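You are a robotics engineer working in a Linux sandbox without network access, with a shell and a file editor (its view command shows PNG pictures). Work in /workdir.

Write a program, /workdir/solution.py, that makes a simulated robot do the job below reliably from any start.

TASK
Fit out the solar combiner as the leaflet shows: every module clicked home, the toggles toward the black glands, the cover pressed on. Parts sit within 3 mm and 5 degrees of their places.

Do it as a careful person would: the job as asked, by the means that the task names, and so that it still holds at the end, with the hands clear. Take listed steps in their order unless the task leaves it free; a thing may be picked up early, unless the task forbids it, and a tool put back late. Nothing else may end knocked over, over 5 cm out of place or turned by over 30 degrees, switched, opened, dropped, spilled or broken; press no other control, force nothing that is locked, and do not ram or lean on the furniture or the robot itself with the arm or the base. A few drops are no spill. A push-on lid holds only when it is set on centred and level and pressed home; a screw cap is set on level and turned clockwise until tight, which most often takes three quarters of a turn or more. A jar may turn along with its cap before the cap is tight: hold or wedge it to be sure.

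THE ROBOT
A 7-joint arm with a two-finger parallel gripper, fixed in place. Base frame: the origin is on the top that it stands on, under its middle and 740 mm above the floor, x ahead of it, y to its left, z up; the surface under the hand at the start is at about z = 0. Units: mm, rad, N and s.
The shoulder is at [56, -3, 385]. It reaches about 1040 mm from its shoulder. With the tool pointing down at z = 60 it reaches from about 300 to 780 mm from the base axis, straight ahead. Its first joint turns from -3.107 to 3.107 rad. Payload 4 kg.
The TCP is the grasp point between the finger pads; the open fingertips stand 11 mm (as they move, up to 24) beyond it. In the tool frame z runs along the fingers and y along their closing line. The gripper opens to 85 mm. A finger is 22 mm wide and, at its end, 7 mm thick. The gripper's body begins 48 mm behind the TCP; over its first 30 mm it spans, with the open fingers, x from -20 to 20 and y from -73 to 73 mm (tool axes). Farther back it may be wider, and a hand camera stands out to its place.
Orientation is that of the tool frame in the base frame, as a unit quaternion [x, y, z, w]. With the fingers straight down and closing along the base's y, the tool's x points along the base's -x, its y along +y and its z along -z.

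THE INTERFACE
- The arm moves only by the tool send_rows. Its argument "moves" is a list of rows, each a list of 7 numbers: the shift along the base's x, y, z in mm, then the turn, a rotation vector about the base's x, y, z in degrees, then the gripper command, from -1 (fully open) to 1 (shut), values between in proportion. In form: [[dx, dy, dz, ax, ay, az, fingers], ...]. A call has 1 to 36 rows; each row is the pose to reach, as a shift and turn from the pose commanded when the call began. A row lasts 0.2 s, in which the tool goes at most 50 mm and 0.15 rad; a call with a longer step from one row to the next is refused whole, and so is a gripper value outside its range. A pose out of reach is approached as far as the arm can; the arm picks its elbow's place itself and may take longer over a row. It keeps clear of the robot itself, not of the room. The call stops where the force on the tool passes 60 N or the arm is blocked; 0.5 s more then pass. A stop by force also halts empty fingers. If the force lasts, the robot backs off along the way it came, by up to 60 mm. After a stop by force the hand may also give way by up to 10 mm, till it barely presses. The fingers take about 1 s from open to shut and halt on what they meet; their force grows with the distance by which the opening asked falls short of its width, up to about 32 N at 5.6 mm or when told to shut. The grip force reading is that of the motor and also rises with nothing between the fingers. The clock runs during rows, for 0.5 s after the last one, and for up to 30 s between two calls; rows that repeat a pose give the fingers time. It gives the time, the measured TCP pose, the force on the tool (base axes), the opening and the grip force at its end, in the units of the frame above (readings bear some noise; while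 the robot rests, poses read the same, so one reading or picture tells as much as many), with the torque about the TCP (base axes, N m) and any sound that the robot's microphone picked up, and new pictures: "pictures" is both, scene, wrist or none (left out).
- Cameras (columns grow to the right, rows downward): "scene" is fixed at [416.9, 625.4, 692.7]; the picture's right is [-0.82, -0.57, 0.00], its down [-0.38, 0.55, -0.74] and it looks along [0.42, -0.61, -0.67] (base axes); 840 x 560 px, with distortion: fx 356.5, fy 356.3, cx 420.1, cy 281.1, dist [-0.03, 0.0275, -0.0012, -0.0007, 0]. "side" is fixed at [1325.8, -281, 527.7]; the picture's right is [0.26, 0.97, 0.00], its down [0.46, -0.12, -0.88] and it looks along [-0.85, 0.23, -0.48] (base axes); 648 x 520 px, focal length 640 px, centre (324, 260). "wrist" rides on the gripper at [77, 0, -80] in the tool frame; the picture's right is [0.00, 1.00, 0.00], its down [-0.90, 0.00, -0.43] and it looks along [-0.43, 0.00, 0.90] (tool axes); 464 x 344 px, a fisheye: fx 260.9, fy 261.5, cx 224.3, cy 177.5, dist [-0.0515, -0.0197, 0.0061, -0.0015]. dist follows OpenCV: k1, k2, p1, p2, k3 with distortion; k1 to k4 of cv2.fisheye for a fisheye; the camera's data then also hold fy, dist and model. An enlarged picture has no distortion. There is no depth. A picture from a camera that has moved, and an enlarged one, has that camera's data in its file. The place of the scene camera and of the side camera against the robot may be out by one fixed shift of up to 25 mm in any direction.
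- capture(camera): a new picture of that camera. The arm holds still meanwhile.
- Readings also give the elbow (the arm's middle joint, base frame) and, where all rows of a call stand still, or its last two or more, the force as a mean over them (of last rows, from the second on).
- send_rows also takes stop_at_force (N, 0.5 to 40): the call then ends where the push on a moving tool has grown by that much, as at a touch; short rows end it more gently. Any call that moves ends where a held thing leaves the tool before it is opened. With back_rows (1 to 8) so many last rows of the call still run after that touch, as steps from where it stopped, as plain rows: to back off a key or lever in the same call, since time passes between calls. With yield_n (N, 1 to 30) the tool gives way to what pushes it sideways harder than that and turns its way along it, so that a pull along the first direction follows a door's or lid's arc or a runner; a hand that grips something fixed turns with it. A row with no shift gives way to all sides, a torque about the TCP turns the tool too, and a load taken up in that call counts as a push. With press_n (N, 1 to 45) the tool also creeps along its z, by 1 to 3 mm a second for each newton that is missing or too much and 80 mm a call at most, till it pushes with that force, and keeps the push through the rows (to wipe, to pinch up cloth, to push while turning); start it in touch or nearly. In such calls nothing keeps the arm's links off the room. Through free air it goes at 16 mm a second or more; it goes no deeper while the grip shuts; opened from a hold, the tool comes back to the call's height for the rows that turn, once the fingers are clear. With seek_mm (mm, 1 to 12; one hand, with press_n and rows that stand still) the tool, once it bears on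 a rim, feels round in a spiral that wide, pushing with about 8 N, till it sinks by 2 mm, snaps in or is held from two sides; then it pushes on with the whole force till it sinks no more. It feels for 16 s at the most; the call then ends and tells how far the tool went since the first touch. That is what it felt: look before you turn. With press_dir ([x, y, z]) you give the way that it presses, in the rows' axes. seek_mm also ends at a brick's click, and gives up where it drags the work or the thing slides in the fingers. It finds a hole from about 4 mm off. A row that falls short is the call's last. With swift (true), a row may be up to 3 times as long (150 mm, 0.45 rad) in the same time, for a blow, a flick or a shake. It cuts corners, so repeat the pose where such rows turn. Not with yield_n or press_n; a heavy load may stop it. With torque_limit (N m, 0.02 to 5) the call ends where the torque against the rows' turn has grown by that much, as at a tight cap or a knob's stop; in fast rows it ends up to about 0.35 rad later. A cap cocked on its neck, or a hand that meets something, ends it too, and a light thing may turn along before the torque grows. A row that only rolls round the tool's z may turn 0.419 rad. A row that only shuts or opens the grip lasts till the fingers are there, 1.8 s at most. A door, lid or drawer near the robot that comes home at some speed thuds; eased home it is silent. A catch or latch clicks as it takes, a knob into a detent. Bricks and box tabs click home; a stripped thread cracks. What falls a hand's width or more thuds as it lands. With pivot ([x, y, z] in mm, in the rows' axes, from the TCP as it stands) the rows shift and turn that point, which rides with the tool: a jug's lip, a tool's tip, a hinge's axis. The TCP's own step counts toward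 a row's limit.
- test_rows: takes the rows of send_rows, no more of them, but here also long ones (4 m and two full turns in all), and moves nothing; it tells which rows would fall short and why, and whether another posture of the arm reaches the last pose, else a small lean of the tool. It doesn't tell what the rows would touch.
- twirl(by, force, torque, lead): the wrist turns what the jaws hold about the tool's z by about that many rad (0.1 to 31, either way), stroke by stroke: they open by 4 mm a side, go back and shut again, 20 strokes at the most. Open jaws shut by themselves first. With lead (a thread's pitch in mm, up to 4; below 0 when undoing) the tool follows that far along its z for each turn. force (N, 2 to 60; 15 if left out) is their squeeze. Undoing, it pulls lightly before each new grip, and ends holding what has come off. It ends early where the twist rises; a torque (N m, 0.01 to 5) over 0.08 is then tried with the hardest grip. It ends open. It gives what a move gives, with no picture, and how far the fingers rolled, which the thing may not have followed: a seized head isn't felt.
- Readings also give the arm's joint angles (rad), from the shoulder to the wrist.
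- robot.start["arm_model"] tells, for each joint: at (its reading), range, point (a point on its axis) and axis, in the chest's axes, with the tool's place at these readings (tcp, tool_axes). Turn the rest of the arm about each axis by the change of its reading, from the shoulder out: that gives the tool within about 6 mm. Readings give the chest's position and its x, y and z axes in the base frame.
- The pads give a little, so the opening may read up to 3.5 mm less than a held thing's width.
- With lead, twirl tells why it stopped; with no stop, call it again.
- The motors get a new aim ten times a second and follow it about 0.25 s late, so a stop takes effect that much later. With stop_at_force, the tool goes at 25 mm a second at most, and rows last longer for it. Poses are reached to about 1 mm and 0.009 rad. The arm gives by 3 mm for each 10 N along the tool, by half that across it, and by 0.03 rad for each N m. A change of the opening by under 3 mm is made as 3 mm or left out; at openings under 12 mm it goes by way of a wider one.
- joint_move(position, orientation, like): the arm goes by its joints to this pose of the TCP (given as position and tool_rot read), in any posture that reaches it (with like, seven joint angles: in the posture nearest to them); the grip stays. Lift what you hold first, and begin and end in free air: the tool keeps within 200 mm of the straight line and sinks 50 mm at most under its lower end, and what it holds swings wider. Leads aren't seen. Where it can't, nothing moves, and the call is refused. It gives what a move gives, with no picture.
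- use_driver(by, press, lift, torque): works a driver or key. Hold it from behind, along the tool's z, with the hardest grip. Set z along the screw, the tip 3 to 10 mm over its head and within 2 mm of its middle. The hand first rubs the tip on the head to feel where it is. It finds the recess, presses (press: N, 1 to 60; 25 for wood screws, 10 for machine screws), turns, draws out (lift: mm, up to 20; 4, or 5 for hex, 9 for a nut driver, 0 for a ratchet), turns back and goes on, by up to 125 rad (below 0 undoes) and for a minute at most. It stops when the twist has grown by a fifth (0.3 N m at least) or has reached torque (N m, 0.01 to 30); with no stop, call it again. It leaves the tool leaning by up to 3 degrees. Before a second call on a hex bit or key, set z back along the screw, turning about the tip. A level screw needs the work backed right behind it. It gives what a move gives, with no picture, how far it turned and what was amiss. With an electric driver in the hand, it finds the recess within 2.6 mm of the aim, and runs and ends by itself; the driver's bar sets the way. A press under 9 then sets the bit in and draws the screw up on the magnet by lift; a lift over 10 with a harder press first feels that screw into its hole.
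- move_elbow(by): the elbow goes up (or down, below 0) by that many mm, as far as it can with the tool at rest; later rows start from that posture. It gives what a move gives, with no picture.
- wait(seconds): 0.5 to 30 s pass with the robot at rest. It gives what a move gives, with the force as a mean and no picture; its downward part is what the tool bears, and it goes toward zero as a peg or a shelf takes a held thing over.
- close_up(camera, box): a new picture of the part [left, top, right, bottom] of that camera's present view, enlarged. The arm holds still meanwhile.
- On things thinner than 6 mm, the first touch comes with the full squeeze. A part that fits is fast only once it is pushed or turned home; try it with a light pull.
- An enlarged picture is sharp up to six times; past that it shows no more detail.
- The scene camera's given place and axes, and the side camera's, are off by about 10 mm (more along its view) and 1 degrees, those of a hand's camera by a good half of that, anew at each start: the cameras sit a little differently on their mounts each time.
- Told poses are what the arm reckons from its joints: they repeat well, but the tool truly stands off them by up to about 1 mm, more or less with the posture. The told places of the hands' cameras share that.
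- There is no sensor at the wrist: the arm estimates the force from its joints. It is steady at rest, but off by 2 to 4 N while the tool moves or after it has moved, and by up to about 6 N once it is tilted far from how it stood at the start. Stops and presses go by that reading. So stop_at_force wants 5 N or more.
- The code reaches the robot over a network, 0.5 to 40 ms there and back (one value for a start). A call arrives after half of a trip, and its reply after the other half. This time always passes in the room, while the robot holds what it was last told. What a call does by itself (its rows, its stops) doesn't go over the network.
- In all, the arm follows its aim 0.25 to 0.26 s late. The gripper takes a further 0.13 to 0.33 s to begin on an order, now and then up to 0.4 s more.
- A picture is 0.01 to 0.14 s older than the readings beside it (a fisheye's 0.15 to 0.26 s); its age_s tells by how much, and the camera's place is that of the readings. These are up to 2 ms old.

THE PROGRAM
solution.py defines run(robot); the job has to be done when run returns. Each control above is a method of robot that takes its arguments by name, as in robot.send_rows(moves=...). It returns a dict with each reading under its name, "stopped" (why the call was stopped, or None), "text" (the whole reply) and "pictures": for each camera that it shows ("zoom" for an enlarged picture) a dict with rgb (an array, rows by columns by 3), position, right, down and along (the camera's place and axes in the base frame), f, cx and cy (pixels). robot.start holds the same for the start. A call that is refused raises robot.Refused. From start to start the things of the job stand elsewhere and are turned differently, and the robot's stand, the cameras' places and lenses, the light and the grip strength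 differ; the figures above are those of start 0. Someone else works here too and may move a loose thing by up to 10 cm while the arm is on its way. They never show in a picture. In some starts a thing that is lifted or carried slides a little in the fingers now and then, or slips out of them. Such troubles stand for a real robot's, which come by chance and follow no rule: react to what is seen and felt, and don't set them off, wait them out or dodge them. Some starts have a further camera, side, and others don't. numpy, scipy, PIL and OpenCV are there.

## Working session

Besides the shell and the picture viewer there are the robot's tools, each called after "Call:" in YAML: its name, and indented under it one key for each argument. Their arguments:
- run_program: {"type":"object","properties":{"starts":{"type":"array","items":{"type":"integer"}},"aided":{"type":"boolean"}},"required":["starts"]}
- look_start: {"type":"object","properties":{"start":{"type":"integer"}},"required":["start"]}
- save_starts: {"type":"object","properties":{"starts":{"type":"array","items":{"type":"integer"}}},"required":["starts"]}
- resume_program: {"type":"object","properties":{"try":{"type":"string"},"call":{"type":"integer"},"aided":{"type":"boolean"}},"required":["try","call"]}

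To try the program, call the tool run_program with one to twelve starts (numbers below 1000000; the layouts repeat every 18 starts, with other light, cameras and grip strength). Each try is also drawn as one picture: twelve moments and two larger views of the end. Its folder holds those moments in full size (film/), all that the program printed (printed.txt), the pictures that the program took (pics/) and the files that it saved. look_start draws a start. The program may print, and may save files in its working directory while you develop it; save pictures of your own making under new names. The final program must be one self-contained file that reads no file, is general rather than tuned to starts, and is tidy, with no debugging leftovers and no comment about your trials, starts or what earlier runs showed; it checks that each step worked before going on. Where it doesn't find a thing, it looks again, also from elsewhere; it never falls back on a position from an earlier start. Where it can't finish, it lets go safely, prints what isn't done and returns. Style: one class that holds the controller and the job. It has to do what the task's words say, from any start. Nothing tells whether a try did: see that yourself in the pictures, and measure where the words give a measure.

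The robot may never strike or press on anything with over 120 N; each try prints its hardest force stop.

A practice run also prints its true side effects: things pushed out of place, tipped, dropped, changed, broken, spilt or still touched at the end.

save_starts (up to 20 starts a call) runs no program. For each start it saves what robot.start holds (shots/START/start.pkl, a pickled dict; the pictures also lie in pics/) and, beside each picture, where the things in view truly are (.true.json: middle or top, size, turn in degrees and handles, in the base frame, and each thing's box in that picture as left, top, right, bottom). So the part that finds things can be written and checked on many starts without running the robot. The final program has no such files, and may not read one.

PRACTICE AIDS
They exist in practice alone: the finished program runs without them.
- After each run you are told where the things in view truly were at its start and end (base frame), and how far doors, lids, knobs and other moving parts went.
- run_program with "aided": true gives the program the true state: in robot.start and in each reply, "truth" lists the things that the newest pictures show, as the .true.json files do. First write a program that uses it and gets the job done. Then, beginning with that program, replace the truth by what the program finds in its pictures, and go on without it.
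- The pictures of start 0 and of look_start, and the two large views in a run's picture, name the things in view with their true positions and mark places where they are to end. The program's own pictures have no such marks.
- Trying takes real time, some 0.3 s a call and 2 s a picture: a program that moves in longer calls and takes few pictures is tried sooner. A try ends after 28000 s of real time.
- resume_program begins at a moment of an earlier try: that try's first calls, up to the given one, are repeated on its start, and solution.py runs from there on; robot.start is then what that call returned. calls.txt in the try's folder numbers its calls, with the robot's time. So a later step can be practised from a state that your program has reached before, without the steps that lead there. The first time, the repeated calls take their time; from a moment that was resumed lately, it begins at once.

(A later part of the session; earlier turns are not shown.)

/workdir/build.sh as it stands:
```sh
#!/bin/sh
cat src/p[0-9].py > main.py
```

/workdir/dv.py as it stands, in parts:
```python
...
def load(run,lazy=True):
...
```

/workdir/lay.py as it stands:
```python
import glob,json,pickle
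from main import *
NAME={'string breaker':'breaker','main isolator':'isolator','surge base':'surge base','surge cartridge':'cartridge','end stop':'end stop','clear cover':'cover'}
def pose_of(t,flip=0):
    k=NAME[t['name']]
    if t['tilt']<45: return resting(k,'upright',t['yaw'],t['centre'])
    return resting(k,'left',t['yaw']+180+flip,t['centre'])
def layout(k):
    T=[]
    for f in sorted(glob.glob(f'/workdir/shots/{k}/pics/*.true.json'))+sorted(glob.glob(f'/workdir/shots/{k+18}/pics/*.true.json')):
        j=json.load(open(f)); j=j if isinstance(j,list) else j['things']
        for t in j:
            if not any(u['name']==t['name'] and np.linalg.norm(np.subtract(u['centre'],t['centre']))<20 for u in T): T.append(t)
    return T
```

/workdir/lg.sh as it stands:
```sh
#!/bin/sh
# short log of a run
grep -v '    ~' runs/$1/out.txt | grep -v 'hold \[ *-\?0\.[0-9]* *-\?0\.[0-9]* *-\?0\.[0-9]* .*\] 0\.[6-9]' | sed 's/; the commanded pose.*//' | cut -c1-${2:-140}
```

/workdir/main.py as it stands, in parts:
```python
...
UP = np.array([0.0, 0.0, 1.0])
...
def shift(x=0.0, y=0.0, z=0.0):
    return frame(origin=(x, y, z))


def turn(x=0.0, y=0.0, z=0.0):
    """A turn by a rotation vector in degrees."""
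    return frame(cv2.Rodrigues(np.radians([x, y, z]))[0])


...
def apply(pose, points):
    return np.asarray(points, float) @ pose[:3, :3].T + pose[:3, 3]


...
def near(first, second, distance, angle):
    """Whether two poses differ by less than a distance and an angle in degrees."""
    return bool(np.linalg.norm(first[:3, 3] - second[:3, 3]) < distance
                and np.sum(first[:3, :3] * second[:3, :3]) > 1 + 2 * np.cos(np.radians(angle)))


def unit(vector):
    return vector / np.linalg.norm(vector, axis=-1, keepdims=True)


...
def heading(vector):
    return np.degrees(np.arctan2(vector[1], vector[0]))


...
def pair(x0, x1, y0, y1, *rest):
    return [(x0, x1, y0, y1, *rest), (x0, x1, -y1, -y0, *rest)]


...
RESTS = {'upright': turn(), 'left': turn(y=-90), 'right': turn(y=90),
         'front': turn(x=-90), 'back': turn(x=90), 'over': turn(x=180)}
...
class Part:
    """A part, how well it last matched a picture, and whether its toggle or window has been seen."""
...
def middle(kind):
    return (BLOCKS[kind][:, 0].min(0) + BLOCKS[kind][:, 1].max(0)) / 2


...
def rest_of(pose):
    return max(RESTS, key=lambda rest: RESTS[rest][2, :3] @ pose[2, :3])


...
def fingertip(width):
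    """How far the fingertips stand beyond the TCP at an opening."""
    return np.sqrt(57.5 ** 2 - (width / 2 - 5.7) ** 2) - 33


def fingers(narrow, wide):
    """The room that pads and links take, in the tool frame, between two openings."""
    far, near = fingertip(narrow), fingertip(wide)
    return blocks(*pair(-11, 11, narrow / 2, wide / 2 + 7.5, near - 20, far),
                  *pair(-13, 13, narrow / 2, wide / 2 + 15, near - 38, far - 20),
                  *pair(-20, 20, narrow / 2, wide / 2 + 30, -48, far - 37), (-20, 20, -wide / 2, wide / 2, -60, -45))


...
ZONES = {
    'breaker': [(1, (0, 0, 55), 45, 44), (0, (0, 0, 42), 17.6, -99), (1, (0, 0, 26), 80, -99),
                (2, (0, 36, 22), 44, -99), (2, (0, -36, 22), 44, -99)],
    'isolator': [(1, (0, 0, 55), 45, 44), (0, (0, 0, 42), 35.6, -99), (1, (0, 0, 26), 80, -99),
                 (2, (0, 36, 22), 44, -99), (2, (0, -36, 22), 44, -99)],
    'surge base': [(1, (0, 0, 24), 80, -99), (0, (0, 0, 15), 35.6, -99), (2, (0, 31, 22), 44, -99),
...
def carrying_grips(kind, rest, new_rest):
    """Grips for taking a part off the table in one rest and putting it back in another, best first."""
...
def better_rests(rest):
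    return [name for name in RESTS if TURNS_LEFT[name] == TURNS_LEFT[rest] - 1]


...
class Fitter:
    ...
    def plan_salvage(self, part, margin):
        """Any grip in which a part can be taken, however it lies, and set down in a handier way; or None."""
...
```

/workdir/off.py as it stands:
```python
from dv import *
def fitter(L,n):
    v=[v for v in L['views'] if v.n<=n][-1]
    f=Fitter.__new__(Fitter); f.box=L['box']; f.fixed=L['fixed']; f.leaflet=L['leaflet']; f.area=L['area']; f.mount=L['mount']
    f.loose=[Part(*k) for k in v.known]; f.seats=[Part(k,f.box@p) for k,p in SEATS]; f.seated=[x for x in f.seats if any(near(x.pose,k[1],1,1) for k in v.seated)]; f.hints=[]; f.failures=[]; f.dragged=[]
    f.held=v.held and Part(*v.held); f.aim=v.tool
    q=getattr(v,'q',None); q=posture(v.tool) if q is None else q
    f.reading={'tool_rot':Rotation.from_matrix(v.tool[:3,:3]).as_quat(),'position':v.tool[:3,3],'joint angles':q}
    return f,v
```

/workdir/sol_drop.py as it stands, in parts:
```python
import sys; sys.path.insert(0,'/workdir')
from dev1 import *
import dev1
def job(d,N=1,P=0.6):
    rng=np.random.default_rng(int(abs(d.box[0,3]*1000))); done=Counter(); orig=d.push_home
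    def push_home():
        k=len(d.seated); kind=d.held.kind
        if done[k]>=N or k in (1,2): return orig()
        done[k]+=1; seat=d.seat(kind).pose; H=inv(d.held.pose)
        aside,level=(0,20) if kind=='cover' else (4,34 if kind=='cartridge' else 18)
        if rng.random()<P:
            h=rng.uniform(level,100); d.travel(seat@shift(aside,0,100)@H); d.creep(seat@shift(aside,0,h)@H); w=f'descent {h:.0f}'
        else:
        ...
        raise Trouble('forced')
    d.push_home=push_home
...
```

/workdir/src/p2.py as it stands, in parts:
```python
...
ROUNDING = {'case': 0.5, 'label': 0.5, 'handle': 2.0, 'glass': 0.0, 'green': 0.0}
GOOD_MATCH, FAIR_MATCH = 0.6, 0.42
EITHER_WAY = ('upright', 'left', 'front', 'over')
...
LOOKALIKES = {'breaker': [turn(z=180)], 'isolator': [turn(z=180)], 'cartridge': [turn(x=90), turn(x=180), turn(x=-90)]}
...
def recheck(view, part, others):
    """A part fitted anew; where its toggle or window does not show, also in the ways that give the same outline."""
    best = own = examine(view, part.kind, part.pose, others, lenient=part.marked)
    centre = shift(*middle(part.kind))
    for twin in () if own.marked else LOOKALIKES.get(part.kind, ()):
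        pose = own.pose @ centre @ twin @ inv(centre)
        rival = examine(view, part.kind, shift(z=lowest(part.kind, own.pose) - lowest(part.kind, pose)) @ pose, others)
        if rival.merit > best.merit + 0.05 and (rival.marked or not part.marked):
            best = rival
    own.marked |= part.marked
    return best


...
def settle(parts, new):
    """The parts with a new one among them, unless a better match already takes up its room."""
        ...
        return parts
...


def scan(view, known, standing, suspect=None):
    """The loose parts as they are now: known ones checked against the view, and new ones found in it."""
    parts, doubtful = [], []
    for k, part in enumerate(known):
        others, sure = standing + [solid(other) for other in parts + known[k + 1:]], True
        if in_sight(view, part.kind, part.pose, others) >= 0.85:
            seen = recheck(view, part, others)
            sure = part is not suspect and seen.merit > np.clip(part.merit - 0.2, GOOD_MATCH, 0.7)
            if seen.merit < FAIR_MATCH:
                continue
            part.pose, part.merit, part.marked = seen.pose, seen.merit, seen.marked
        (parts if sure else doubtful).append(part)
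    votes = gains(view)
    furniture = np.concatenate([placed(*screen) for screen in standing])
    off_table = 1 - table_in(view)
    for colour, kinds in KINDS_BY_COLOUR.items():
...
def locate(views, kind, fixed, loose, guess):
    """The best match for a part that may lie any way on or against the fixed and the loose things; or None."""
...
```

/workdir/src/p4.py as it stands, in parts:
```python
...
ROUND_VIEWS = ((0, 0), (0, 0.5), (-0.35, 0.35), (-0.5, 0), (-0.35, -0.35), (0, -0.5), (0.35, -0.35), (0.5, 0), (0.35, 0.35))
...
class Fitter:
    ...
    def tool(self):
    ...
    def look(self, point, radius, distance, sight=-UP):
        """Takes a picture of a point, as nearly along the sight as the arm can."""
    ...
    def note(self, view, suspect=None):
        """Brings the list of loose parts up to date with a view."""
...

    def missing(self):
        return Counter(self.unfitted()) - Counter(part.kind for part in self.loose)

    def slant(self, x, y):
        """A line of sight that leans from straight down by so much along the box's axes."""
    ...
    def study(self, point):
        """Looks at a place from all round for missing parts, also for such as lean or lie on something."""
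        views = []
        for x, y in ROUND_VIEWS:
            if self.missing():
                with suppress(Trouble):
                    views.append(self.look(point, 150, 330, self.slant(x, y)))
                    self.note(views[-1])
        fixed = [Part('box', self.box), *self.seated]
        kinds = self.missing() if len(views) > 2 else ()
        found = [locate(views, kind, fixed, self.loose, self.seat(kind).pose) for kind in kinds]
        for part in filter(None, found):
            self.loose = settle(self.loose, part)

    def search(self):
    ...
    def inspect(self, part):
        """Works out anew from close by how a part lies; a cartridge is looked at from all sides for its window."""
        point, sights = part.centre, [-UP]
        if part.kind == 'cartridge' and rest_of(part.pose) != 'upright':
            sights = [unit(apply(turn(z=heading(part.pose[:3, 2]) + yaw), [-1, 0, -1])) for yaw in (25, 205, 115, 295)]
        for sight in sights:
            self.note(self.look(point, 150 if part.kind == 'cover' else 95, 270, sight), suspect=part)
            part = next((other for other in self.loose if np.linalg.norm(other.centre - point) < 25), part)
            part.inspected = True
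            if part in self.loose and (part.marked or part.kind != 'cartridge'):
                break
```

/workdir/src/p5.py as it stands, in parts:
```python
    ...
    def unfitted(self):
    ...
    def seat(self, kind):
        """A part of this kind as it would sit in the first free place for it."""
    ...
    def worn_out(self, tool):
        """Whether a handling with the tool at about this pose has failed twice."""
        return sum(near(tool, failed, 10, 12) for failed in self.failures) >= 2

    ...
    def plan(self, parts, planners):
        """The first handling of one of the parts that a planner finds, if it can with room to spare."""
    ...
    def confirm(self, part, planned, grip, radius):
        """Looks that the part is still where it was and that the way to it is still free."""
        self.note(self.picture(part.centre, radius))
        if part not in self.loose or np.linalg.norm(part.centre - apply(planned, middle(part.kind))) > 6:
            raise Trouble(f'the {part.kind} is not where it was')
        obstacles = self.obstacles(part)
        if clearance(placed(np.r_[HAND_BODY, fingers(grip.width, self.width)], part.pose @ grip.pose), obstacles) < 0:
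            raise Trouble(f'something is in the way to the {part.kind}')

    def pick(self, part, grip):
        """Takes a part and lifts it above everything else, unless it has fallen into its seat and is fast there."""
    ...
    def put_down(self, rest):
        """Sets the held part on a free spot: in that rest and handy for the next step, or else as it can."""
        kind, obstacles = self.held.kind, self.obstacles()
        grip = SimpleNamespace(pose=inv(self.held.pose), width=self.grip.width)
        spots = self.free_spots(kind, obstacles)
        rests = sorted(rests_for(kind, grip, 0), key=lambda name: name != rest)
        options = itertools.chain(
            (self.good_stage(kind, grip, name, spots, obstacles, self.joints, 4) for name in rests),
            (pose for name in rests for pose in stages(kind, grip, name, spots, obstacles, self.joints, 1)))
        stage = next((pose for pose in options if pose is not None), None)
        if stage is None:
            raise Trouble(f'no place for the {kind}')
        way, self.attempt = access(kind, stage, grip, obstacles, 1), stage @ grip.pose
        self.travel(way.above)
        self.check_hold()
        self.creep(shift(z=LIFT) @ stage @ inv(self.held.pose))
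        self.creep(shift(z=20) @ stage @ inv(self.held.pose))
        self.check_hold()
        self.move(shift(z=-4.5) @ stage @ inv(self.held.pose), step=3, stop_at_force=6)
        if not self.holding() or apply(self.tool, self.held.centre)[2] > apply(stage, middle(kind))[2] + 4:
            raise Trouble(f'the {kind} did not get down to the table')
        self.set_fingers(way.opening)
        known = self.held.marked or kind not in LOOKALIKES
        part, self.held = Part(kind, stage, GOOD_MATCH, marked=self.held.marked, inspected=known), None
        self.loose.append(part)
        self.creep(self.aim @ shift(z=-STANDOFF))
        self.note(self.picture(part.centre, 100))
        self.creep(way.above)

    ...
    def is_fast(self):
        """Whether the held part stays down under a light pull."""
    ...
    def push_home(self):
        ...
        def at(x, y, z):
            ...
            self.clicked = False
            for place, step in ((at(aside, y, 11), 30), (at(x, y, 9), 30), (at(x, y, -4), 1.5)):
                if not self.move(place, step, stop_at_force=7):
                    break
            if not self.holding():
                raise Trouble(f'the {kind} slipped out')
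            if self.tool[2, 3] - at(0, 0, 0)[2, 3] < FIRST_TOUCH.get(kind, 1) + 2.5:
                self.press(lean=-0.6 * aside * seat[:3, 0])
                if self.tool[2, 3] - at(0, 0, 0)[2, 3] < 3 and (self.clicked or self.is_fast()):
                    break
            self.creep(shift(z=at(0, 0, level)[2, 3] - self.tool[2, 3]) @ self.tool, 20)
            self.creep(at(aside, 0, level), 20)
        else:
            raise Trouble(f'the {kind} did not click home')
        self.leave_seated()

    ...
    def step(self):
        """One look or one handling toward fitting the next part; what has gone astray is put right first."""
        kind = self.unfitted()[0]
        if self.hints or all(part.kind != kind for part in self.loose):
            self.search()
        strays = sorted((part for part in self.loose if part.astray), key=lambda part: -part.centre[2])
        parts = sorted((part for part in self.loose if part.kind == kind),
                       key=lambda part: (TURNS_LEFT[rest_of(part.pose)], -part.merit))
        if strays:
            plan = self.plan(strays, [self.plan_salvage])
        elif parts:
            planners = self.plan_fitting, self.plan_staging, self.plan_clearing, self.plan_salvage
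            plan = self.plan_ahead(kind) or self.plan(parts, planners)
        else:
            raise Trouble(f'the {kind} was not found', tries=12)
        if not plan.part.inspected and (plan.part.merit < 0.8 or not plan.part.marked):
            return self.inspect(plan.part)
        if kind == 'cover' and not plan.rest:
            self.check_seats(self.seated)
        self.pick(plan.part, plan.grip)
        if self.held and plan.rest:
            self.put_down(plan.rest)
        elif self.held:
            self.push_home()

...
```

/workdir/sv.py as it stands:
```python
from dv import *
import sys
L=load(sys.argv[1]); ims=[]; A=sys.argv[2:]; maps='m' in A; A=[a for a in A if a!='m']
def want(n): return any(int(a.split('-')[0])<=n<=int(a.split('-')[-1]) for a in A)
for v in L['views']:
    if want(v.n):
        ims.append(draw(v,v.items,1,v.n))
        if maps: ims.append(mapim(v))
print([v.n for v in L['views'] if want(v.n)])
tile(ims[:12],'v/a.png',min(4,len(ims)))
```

```bash
cd /workdir && cp -r src src_v3 && python3 - <<'E'
import re
def sub(f,a,b):
    s=open(f).read(); assert s.count(a)==1,(f,a,s.count(a)); open(f,'w').write(s.replace(a,b))
sub('src/p2.py',"others, lenient=part.marked)","others, lenient=part.marked or part.astray)")
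sub('src/p2.py',"GOOD_MATCH, FAIR_MATCH = 0.6, 0.42","SURE_MATCH, GOOD_MATCH, FAIR_MATCH = 0.7, 0.6, 0.42")
sub('src/p2.py',"np.clip(part.merit - 0.2, GOOD_MATCH, 0.7)","np.clip(part.merit - 0.2, GOOD_MATCH, SURE_MATCH)")
sub('src/p4.py','''    def missing(self):
        return Counter(self.unfitted()) - Counter(part.kind for part in self.loose)
''','''    def missing(self, known=None):
        return Counter(self.unfitted()) - Counter(part.kind for part in (self.loose if known is None else known))
''')
sub('src/p4.py','''        views = []
        for x, y in ROUND_VIEWS:
            if self.missing():
                with suppress(Trouble):
                    views.append(self.look(point, 150, 330, self.slant(x, y)))
                    self.note(views[-1])
        fixed = [Part('box', self.box), *self.seated]
        kinds = self.missing() if len(views) > 2 else ()
        found = [locate(views, kind, fixed, self.loose, self.seat(kind).pose) for kind in kinds]
        for part in filter(None, found):
            self.loose = settle(self.loose, part)
''','''        views, before, sure = [], self.loose, self.loose
        for x, y in ROUND_VIEWS:
            if self.missing(sure):
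                with suppress(Trouble):
                    views.append(self.look(point, 150, 330, self.slant(x, y)))
                    self.note(views[-1])
                    sure = [part for part in self.loose if part in before or part.merit > SURE_MATCH]
        fixed = [Part('box', self.box), *self.seated]
        for kind in self.missing(sure) if len(views) > 2 else ():
            part = locate(views, kind, fixed, sure, self.seat(kind).pose)
            if part and (part.astray or kind in self.missing()):
                self.loose = settle(self.loose, part)
''')
sub('src/p4.py','''        """Works out anew from close by how a part lies; a cartridge is looked at from all sides for its window."""
        point, sights = part.centre, [-UP]
        if part.kind == 'cartridge' and rest_of(part.pose) != 'upright':
            sights = [unit(apply(turn(z=heading(part.pose[:3, 2]) + yaw), [-1, 0, -1])) for yaw in (25, 205, 115, 295)]
''','''        """Works out anew from close by how a part lies; a cartridge's window and the end stop's notch need side views."""
        point, sights = part.centre, [-UP]
        if part.kind == 'cartridge' and rest_of(part.pose) != 'upright':
            sights = [unit(apply(turn(z=heading(part.pose[:3, 2]) + yaw), [-1, 0, -1])) for yaw in (25, 205, 115, 295)]
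        elif part.kind == 'end stop' and rest_of(part.pose) not in ('left', 'right'):
            sights = [unit(side * part.pose[:3, 0] - UP) for side in (-0.7, 0.7)]
''')
sub('src/p4.py',"if part in self.loose and (part.marked or part.kind != 'cartridge'):","if part in self.loose and part.marked:")
sub('src/p5.py','''        if part not in self.loose or np.linalg.norm(part.centre - apply(planned, middle(part.kind))) > 6:
''','''        centre = shift(*middle(part.kind))
        if part not in self.loose or not near(part.pose @ centre, planned @ centre, 6, 12):
''')
sub('src/p5.py',"if self.tool[2, 3] - at(0, 0, 0)[2, 3] < 3 and (self.clicked or self.is_fast()):","if self.clicked and self.tool[2, 3] - at(0, 0, 0)[2, 3] < 3:")
sub('src/p5.py',"known = self.held.marked or kind not in LOOKALIKES","known = self.held.marked or kind in ('surge base', 'cover')")
sub('src/p5.py','''        self.pick(plan.part, plan.grip)
        if self.held and plan.rest:
''','''        self.pick(plan.part, plan.grip)
        if plan.rest == rest_of(plan.part.pose):
            self.failures.append(self.attempt)
        if self.held and plan.rest:
''')
sub('src/p5.py','''"""Whether a handling with the tool at about this pose has failed twice."""''','''"""Whether a handling with the tool at about this pose has twice brought no progress."""''')
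E
./build.sh; cat > t63.py <<'E'
from off import *
import sys
for run in sys.argv[1:]:
    L=load(run)
    for v in L['views']:
        k=[Part(*x) for x in v.known if x[0]=='cover']
        if k and k[0].astray and np.linalg.norm(v.tool[:3,3]-k[0].centre)<200 and not v.held:
            f,_=fitter(L,v.n); p=[x for x in f.loose if x.kind=='cover'][0]; p.inspected=True; c=p.centre; m=p.merit
            f.note(v); T=[t for t in v.truth or [] if 'cover' in t['name']]
            print(run,v.n,round(m,2),'->',p in f.loose,round(p.merit,2),round(np.linalg.norm(p.centre-c),1),'err',[np.round(p.centre-t['centre'],1) for t in T]); v.maps=None
E
python3 t63.py 044_start107 044_start109
```

```text
044_start107 2165 0.77 -> True 0.86 0.2 err [array([-0.4,  0.8, -1.5])]
044_start107 2208 0.68 -> True 0.94 2.7 err [array([ 2.6,  1.1, -2.5])]
044_start107 2248 0.82 -> True 0.97 1.1 err [array([-1.2,  1.6, -2.5])]
044_start107 2251 0.54 -> True 0.95 1.2 err [array([-2.4,  1.8, -2.8])]
044_start107 2289 0.81 -> True 0.98 1.0 err [array([-0.9,  1.3, -3.2])]
044_start107 2292 0.49 -> True 0.89 0.5 err [array([-1. ,  1.6, -3.6])]
044_start107 2333 0.7 -> True 0.92 3.1 err [array([ 2.9,  0.9, -2.9])]
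044_start107 2376 0.81 -> True 1.01 0.5 err [array([ 1.6,  0.3, -1.9])]
044_start107 2502 0.77 -> True 1.0 1.1 err [array([-0.8,  1.4, -2.4])]
044_start107 2540 0.8 -> True 0.79 1.4 err [array([-0.1, -0.5, -2.8])]
044_start107 2580 0.8 -> True 0.94 0.5 err [array([-0.6, -1. , -2.1])]
044_start107 2671 0.78 -> True 0.85 0.5 err [array([-1.1,  0.9, -1.7])]
044_start107 2675 0.78 -> True 0.73 2.6 err [array([ 1.3,  1.6, -1.9])]
044_start107 2718 0.68 -> True 1.0 3.1 err [array([-0.7,  0.7, -2.6])]
044_start107 2759 0.7 -> True 1.01 3.8 err [array([-0.6,  0.8, -2.7])]
044_start107 2762 0.49 -> True 0.98 0.8 err [array([ 0.1,  0.6, -3.2])]
044_start109 1576 0.7 -> True 0.7 0.5 err [array([-0.6, -0.5, -2.7])]
044_start109 1617 0.75 -> True 0.74 0.5 err [array([ 0.5, -2.6, -2. ])]
044_start109 1658 0.72 -> True 0.86 0.2 err [array([ 0.5,  1.3, -2.7])]
044_start109 1698 0.75 -> True 0.73 0.3 err [array([-0.3,  0.1, -2.9])]
044_start109 1739 0.72 -> True 0.74 0.9 err [array([-0.1, -2.1, -2.8])]
044_start109 1779 0.75 -> True 0.76 0.6 err [array([-0.5, -1.6, -2.8])]
044_start109 1819 0.72 -> True 0.88 0.7 err [array([-0.4,  2. , -3.2])]
044_start109 1860 0.71 -> True 0.8 0.4 err [array([-0.4, -0.2, -3.1])]
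044_start109 1903 0.74 -> True 0.82 0.8 err [array([ 0.3,  0.6, -2.7])]
044_start109 1943 0.73 -> True 0.78 0.4 err [array([-0.6,  0.9, -2.9])]
044_start109 1986 0.74 -> True 0.79 0.7 err [array([ 0.6,  0.5, -2.6])]
044_start109 2026 0.7 -> True 0.9 0.7 err [array([-0.2,  2. , -3.1])]
044_start109 2066 0.74 -> True 0.76 0.2 err [array([-0.1,  0.1, -2.8])]
044_start109 2107 0.73 -> True 0.74 0.5 err [array([ 0.4, -1.1, -2.9])]
044_start109 2148 0.74 -> True 0.82 0.4 err [array([ 0.8,  0.5, -2.5])]
044_start109 2151 0.45 -> True 0.96 0.7 err [array([ 1.4,  0.8, -2.6])]
044_start109 2192 0.67 -> True 0.77 0.4 err [array([ 3.2, -1.8, -2.4])]
044_start109 2232 0.74 -> True 0.75 0.8 err [array([-1.1, -1.2, -2.9])]
044_start109 2272 0.74 -> True 0.68 1.3 err [array([ 1.3, -2.4, -2.3])]
044_start109 2312 0.73 -> True 0.78 0.3 err [array([-0.5,  0.8, -2.3])]
044_start109 2353 0.73 -> True 0.71 0.2 err [array([-0.2, -1.1, -2.7])]
044_start109 2394 0.69 -> True 0.89 0.4 err [array([ 0.8,  3.6, -3. ])]
044_start109 2434 0.74 -> True 0.81 0.4 err [array([-0.8,  0.3, -2.6])]
044_start109 2475 0.74 -> True 0.71 0.7 err [array([-0.2, -3.7, -1. ])]
044_start109 2515 0.67 -> True 0.86 0.7 err [array([-0.7,  2.6, -3.3])]
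044_start109 2555 0.74 -> True 0.73 0.3 err [array([-0.3,  0.8, -2.9])]
044_start109 2598 0.73 -> True 0.73 0.0 err [array([-0.6, -1. , -2.3])]
044_start109 2601 0.73 -> True 0.88 0.7 err [array([ 0.1, -0.9, -2.5])]
```

```bash
cd /workdir && ./lg.sh 044_start106 150 | grep -B4 -A1 'did not close' | head -60; echo; ./lg.sh 044_start108 150 | grep -B5 -A2 'did not close' | head -40
```

```text
Trouble: forced.
[506 866s]   UNSEEN main isolator [368.0, 253.0, 35.0] box [ 19. 165.  35.] tilt 133 [-18.0, 89.0]
[531 955s] study [ 9. 44. 20.] calls 28 [('isola:fr(369,253)0.98*', (1), [19.0, 164.0, 34.0], 133, (1.4))]
[531 955s] PICK isola:fr(369,253)0.98* w 35.6 tilt 0
Trouble: the fingers did not close on the isolator as they should.
[551 1025s]   note - + surge:fr(363,260)0.68
--
[566 1087s]   note - + surge:up(378,242)0.61
[569 1098s]   note - surge:up(378,242)0.61 +
[577 1127s] study [ 19. 164.  35.] calls 29 [('isola:fr(369,253)1.06*', (1), [19.0, 164.0, 34.0], 133, (1.4))]
[577 1127s] PICK isola:fr(369,253)1.06* w 35.6 tilt 0
Trouble: the fingers did not close on the isolator as they should.
[597 1196s]   note - + surge:fr(363,259)0.68
[600 1209s]   note - surge:fr(363,259)0.68 +
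[623 1300s] study [ 19. 164.  35.] calls 29 [('isola:fr(369,253)1.02*', (1), [20.0, 164.0, 35.0], 133, (1.4))]
[623 1300s] PICK isola:fr(369,253)1.02* w 35.6 tilt 0
Trouble: the fingers did not close on the isolator as they should.
[640 1367s]   note - + surge:fr(364,259)0.66
[643 1382s]   note - surge:fr(364,259)0.66 +
[669 1485s] study [ 20. 164.  35.] calls 32 [('isola:fr(369,253)1.03*', (1), [20.0, 164.0, 34.0], 133, (1.4))]
[669 1485s] PICK isola:fr(369,253)1.03* w 35.6 tilt 0
Trouble: the fingers did not close on the isolator as they should.
[686 1551s]   note - + surge:fr(364,259)0.65

Trouble: forced.
[1369 2550s]   UNSEEN end stop [433.0, 7.0, 26.0] box [78. 34. 26.] tilt 169 [5.0, 46.0]
[1397 2618s] study [92. 23. 20.] calls 31 [('end s:ov(433,7)0.73', (1), [79.0, 35.0, 25.0], 169, (1.2))]
[1397 2618s] PICK end s:ov(433,7)0.73 w 45 tilt 11
[1407 2657s]    stop stopped in row 1: the held thing left the tool
Trouble: the fingers did not close on the end stop as they should.
[1440 2730s] study [79. 34. 25.] calls 30 [('end s:ov(432,8)0.70', (1), [79.0, 35.0, 25.0], 169, (1.2))]
[1440 2730s] PICK end s:ov(432,8)0.70 w 45 tilt 11
[1450 2768s]    stop stopped in row 1: the held thing left the tool
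Trouble: the fingers did not close on the end stop as they should.
[1483 2844s] study [79. 35. 25.] calls 30 [('end s:ov(432,8)0.73', (1), [79.0, 34.0, 25.0], 169, (1.3))]
[1483 2844s] PICK end s:ov(432,8)0.73 w 45 tilt 16
```

```bash
cd /workdir && ls runs/044_start106; sed -n '540,550p' runs/044_start106/calls.txt | cut -c1-260; echo; sed -n '1402,1410p' runs/044_start108/calls.txt | cut -c1-260; ./lg.sh 044_start106 150 | sed -n '/^\[669/,/SEATED/p' | head -30; python3 sv.py 044_start106 531-551
```

```text
calls.txt
film
film.png
log.pkl
out.txt
pics
printed.txt
solution.py
start.pkl
540 1010.2 s wait
541 1010.3 s close_up
542 1011.5 s send_rows
543 1013.9 s send_rows
544 1015.4 s send_rows
545 1016.7 s send_rows
546 1017.8 s send_rows
547 1020.6 s send_rows
548 1022.8 s send_rows
549 1024.4 s joint_move
550 1025.4 s wait

1402 2649.7 s send_rows
1403 2650.7 s wait
1404 2650.8 s close_up
1405 2652.1 s send_rows
1406 2654.4 s send_rows
1407 2656.8 s send_rows
1408 2658.1 s send_rows
1409 2660.8 s send_rows
1410 2662.3 s send_rows
[669 1485s] study [ 20. 164.  35.] calls 32 [('isola:fr(369,253)1.03*', (1), [20.0, 164.0, 34.0], 133, (1.4))]
[669 1485s] PICK isola:fr(369,253)1.03* w 35.6 tilt 0
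Trouble: the fingers did not close on the isolator as they should.
[686 1551s]   note - + surge:fr(364,259)0.65
[689 1566s]   note - surge:fr(364,259)0.65 +
[704 1622s]   note - + surge:up(378,242)0.60
[707 1636s]   note - surge:up(378,242)0.60 +
[715 1668s] study [ 20. 164.  35.] calls 32 [('isola:fr(369,253)1.05*', (1), [20.0, 164.0, 35.0], 133, (1.4))]
[715 1668s] PICK isola:fr(369,253)1.05* w 35.6 tilt 0
[732 1732s] put_down front
[747 1761s] PICK isola:fr(519,-177)0.71* w 35.6 tilt 45
[763 1788s] put_down upright
   HEARD joint_move thud
Trouble: the arm did not get there (the held thing left the tool
[770 1797s]   note - + isola:ba(386,-275)0.76*
[770 1797s] study [-176. -248.   20.] calls 3 [('isola:ba(386,-275)0.76*', (0), [-342.0, -221.0, 40.0], 90, (1.4))]
[770 1797s] inspect isola:ba(386,-275)0.76*
[773 1801s] PICK isola:ba(385,-275)0.93* w 35.6 tilt 45
[788 1829s] put_down upright
[799 1849s]    stop stopped in row 10: the force on the tool changed by as much as was asked
[804 1858s] PICK isola:up(603,-93)0.95* w 45 tilt 0
[820 1884s] push_home
[842 1915s]   seat i1.01/0.4/0.0* calls 0 [([-0.1, 1.4, 0.7], 0)]
[842 1915s] SEATED isolator
[531, 538, 541, 551]
```

View /workdir/v/a.png

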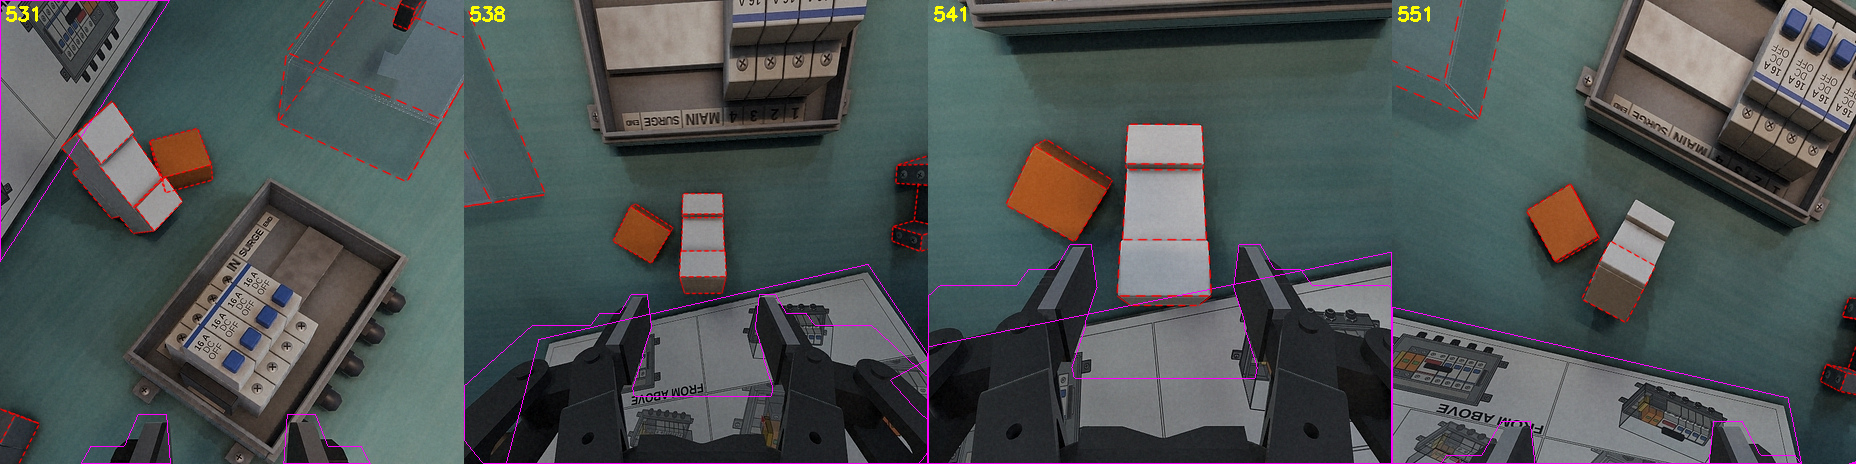

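```bash
cd /workdir && cat > solution.py <<'E'
import sys; sys.path.insert(0,'/workdir')
def run(robot):
    r=robot.start; print({k:r.get(k) for k in ('opening','grasp_force','position','ft_force')})
    for w in (26.6,26.6,26.6,0,0):
        r=robot.send_rows(moves=[[0,0,0,0,0,0,1-2*w/85]],pictures='wrist'); print(w,{k:r.get(k) for k in ('time_s','opening','grasp_force','ft_force','stopped')})
E
```

```text
(no output)
```

Call:
resume_program:
  try: "044_start106"
  call: 543
  aided: true

```text
start 106: the program ran to its end; ended at 1018 s after 5 calls; force stops 0; side effects: cb main is still touched; picture: runs/045_start106/film.png
truly, at the start (base frame, mm): string breaker middle [468.0, -82.0, 36.0], turned 11.0 degrees; string breaker middle [389.0, -16.0, 36.0], turned 33.0 degrees; string breaker middle [398.0, -145.0, 36.0], turned 79.0 degrees; string breaker middle [248.0, -123.0, 36.0], turned 60.0 degrees; main isolator middle [631.0, -27.0, 18.0], turned 155.0 degrees; surge base middle [233.0, 70.0, 18.0], turned -121.0 degrees; surge cartridge middle [422.0, 288.0, 9.0], turned -81.0 degrees; surge cartridge middle [763.0, 200.0, 9.0], turned -10.0 degrees; end stop middle [725.0, 73.0, 5.0], turned -8.0 degrees; clear cover middle [635.0, 356.0, 39.0], turned 50.0 degrees; leaflet middle [234.0, 379.0, 133.0], turned 57.0 degrees
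truly, at the end (base frame, mm): string breaker middle [461.0, 115.0, 43.0], turned 45.0 degrees; string breaker middle [423.0, 76.0, 43.0], turned 45.0 degrees; string breaker middle [436.0, 89.0, 43.0], turned 45.0 degrees; string breaker middle [448.0, 102.0, 43.0], turned 45.0 degrees; main isolator middle [368.0, 253.0, 35.0], turned 42.0 degrees; surge base middle [233.0, 70.0, 18.0], turned -121.0 degrees; surge cartridge middle [422.0, 288.0, 9.0], turned -81.0 degrees; surge cartridge middle [763.0, 200.0, 9.0], turned -10.0 degrees; end stop middle [725.0, 73.0, 5.0], turned -8.0 degrees; clear cover middle [635.0, 356.0, 39.0], turned 50.0 degrees; leaflet middle [234.0, 379.0, 133.0], turned 57.0 degrees
{'opening': 59.2, 'grasp_force': 0.0, 'position': [369.6, 251.7, 47.8], 'ft_force': [0.9, -0.5, 2.2]}
26.6 {'time_s': 1015.4, 'opening': 42.4, 'grasp_force': 38.1, 'ft_force': [1.3, -0.3, 2.1], 'stopped': None}
26.6 {'time_s': 1016.1, 'opening': 42.4, 'grasp_force': 37.2, 'ft_force': [1.6, -0.3, 1.9], 'stopped': None}
26.6 {'time_s': 1016.9, 'opening': 42.4, 'grasp_force': 37.8, 'ft_force': [1.5, -0.1, 2.0], 'stopped': None}
0 {'time_s': 1017.6, 'opening': 42.4, 'grasp_force': 37.8, 'ft_force': [1.4, -0.1, 1.9], 'stopped': None}
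0 {'time_s': 1018.3, 'opening': 42.4, 'grasp_force': 37.9, 'ft_force': [1.3, -0.1, 1.9], 'stopped': None}
```

```bash
cd /workdir && ls runs/045_start106/pics | head; python3 -c "
import cv2,glob,numpy as np
f=sorted(glob.glob('runs/045_start106/pics/*wrist*.png')); print(f)
a=cv2.imread(f[-1]); cv2.imwrite('v/a.png',cv2.resize(a,None,fx=2,fy=2,interpolation=cv2.INTER_CUBIC))"; cat > t64.py <<'E'
from off import *
L=load('044_start106'); f,v=fitter(L,531)
p=Part(*[k for k in v.known if k[0]=='isolator'][0]); p=[x for x in f.loose if x.kind=='isolator'][0]
pl=f.plan_salvage(p,3); g=pl.grip; print(g.width,g.pose, apply(g.pose,[0,0,fingertip(g.width)]))
E
python3 t64.py
```

```text
598_wrist.json
598_wrist.png
599_wrist.json
599_wrist.png
600_wrist.json
600_wrist.png
601_wrist.json
601_wrist.png
602_wrist.json
602_wrist.png
['runs/045_start106/pics/598_wrist.png', 'runs/045_start106/pics/599_wrist.png', 'runs/045_start106/pics/600_wrist.png', 'runs/045_start106/pics/601_wrist.png', 'runs/045_start106/pics/602_wrist.png']
35.6 [[ 0.   -1.    0.   -0.  ]
 [ 0.68 -0.    0.73 -8.61]
 [-0.73 -0.    0.68 25.44]
 [ 0.    0.    0.    1.  ]] [ 0.    8.38 41.26]
```

View /workdir/v/a.png

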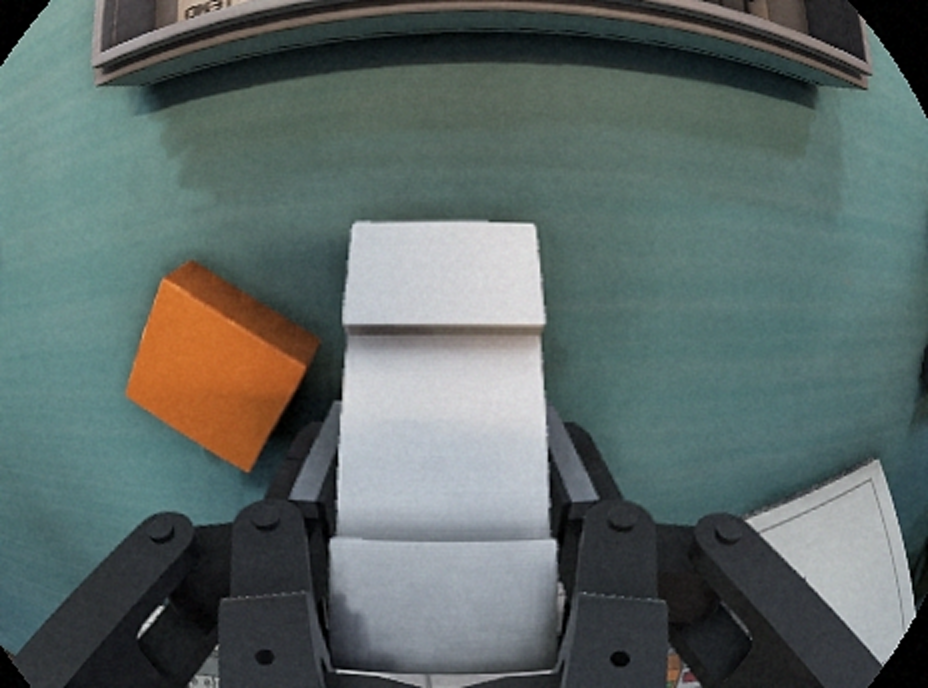

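```bash
cd /workdir && cat > t65.py <<'E'
from main import *
for kind in ZONES:
    print(kind,[(r[:2]+'>'+n[:2],len(carrying_grips(kind,r,n))) for r in RESTS for n in better_rests(r)+[r] if kind!='cover' or r=='upright'])
E
python3 t65.py > a.txt; python3 - <<'E'
def sub(f,a,b):
    s=open(f).read(); assert s.count(a)==1,(f,a,s.count(a)); open(f,'w').write(s.replace(a,b))
sub('src/p1.py',"""                  *pair(-20, 20, narrow / 2, wide / 2 + 30, -48, far - 37), (-20, 20, -wide / 2, wide / 2, -60, -45))""",
"""                  *pair(-20, 20, narrow / 2, wide / 2 + 30, -48, far - 37),
                  *pair(-20, 20, 0.4 * narrow, wide / 2, -48, near - 52), (-20, 20, -wide / 2, wide / 2, -60, -45))""")
E
./build.sh; python3 t65.py > b.txt; diff a.txt b.txt; python3 t64.py; cat mock.py | head -70
```

```text
3c3
< surge base [('up>up', 108), ('le>up', 18), ('le>le', 162), ('ri>up', 18), ('ri>ri', 162), ('fr>up', 18), ('fr>fr', 162), ('ba>up', 18), ('ba>ba', 162), ('ov>le', 18), ('ov>ri', 18), ('ov>fr', 18), ('ov>ba', 18), ('ov>ov', 108)]
---
> surge base [('up>up', 108), ('le>up', 18), ('le>le', 154), ('ri>up', 18), ('ri>ri', 154), ('fr>up', 18), ('fr>fr', 136), ('ba>up', 18), ('ba>ba', 136), ('ov>le', 18), ('ov>ri', 18), ('ov>fr', 18), ('ov>ba', 18), ('ov>ov', 108)]
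35.6 [[  0.    -1.     0.    -0.  ]
 [  0.68  -0.     0.73 -16.84]
 [ -0.73  -0.     0.68  17.77]
 [  0.     0.     0.     1.  ]] [-0.    0.14 33.59]
"""Planner test without pictures or physics: python3 mock.py seed [layouts]"""
from lay import *
import sys,time,io,contextlib,traceback
B=pickle.load(open('/workdir/boxes.pkl','rb'))
class Mock(Fitter):
    def __init__(s,k,rng,drop):
        T=layout(k); s.box=shift(*B[k][:2,3])@turn(z=45*round(heading(B[k][:3,0])/45)); s.rng=rng; s.drop=drop; s.log=[]
        s.loose=[Part(NAME[t['name']],pose_of(t,180*rng.integers(2)),1,True,True) for t in T if t['name'] in NAME]
        s.seated,s.hints,s.failures,s.leaflet,s.dragged=[],[],[],[],[]; s.seats=[Part(k,s.box@p) for k,p in SEATS]; s.held=s.attempt=None; s.width=85
        s.fixed=placed(STAND,np.eye(4))
        for lf in [t for t in T if t['name']=='leaflet']:
            foot=shift(*lf['centre'][:2],0)@turn(z=lf['yaw'])
            if foot[:3,1]@s.box[:3,1]<0: foot=foot@turn(z=180)
            foot=foot@shift(y=-96); wall=apply(inv(s.box)@foot,[(-210,195,0),(210,195,0)])[:,1].max()
            s.fixed=np.r_[s.fixed,placed(blocks((-220,220,-8,150,-20,330)),foot@turn(x=-33)),placed(blocks((-2000,2000,wall,wall+500,0,2000)),s.box)]
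        fp=[apply(p.pose,corners(BLOCKS[p.kind])) for p in s.loose+[Part('box',s.box)]]
        P=apply(inv(s.box),np.concatenate(fp).reshape(-1,3))[:,:2]; s.area=np.array([P.min(0),P.max(0)])
        s.reading={'opening':85,'grasp_force':0,'ft_force':[0,0,0],'stopped':None}
        s.at(shift(*s.box[:2,3],330)@turn(z=180)@DOWN); s.n=len(s.loose); s.legs=0; s.robot=SimpleNamespace(Refused=KeyboardInterrupt)
    def at(s,p,q=None):
        q=posture(p) if q is None else q
        if q is None: s.log.append('?reach'); q=s.joints
        s.aim=p; s.reading.update({'position':p[:3,3],'tool_rot':Rotation.from_matrix(p[:3,:3]).as_quat(),'joint angles':q})
    def move(s,g,*a,**k): s.at(g); s.clicked=True; return True
    def leg(s,q): s.at(links(q)[2],q); s.legs+=1
    def set_fingers(s,w): s.width=min(w,85); s.reading['opening']=w+SQUEEZE
    def picture(s,*a): pass
    def note(s,v): pass
    def search(s,**k): s.hints=[]
    def inspect(s,p): pass
    def holding(s): return True
    def check_hold(s,**k): pass
    def check_seats(s,*a): pass
    def press(s,**k): pass
    def pick(s,p,g):
        s.log.append(p.kind[0].upper() if p.kind!='cover' else 'V'); super().pick(p,g)
        if s.rng.random()<s.drop and p.kind!='cover':
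            for _ in range(200):
                c=p.centre+s.rng.normal(0,30,3); P=resting(p.kind,s.rng.choice(RESTS_TO_TRY[p.kind]),s.rng.uniform(0,360),c)
                if clearance(placed(BLOCKS[p.kind],P),s.obstacles())>0: break
            s.loose.append(Part(p.kind,P,1,True,True)); s.held=None; s.log.append('~'+rest_of(P)[0]); raise Trouble('drop')
    def put_down(s,rest): super().put_down(rest); s.log.append(rest_of(s.loose[-1].pose)[0])
    def push_home(s): super().push_home(); s.log.append(' ')
if __name__=='__main__':
  seed=int(sys.argv[1]); drop=float(sys.argv[2])
  for k in map(int,sys.argv[3:]) if sys.argv[3:] else range(18):
    m=Mock(k,np.random.default_rng(seed*100+k),drop); t0=time.time(); o=io.StringIO(); end='ok'
    with contextlib.redirect_stdout(o):
        try: m.fit_out(); end='ok' if len(m.seated)==10 else 'FAIL'
        except Exception: end=traceback.format_exc()
    tr=Counter(l[9:] for l in o.getvalue().splitlines() if 'drop' not in l and 'Trouble' in l)
    print(k,m.n,end,''.join(m.log),dict(tr) or '',round(time.time()-t0),flush=True)
```

```bash
cd /workdir && (python3 mock.py 1 0.15 0 1 2 3 4 5 6 7 8 > m1.txt & python3 mock.py 1 0.15 9 10 11 12 13 14 15 16 17 > m2.txt; wait); cat m1.txt m2.txt | cut -c1-170; cp sol_drop.py solution.py
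```

```text
0 10 ok B B B BuB IlIuI SlSuS ClCuC CuC ElEuE V   2
1 10 ok B B B B IuI SuS C~lC?reachuC CuC~lCuC ElEuE VuV   1
2 10 ok B B B BuB I~bIuI~fI~rIrIuI~bIuI S~uSuS CuC CuC ElEuE V   2
3 10 ok B~bB B B BbB~rBuB~uB~uB IuI S~lSlS~fSuS C~uC ClCuC ElEuE V   2
4 10 ok B B B BuB I~fIuI SlSuS ClCuC~uC CuC EuE VuV   2
5 10 ok B B B BuB IuI SlSuS ClClCuC CuC EuE VuV   2
6 10 ok B~fB~fB~uB B BuB BuB IuI SuS CuC CuC VuElEuE~uE V   2
7 10 ok B~rB B~bBuB~fBbBuB B~rB~lBlB~bBuB BuB IuI SuS ClCuC CuC EuE V   3
8 10 ok B~fB B BuB BuB IuI SuS~oS~oSlSuS~fS~oSrS~uS C~uC CuC~fCuC EuE V   3
9 10 ok B B B BuB IlIuI SuS CuC C~uC EuE~uE V   1
10 10 ok B B~rB BuB BuB IuI SlSuS CuC CuC ElEuE~lEuE V   2
11 10 ok B~uB B B BuB IuI S~fSuS C~fCuC CfCuC~lCuC VuElEuE~uE V   2
12 10 ok B B BuB BuB~lBuB IuI S~oS~oSlSuS~fSuS ClClCuC CuC ElElEuE V  {'no free way for the arm.': 1} 3
13 10 ok B B B B~fBuB IlIuI SuS CuC CuC E~lEuE V   2
14 10 ok B B BuB B~fBuB I~uI S~fSuS C~uC~lC~uC CuC EuE V   1
15 10 ok B~fB B B~rBuB BuB IuI SuS~lSuS ClCuC~oCuC C~lClCuC ElEuE V   9
16 10 ok B B B BuB IuI SuS C~fClCfCuC C~fCuC ElEuE V   2
17 10 ok B B BuB BuB IlI~rIuI~fI~lIuI~uI SlSuS C~lCuC ClCuC ElEuE~oElEuE V   3
```

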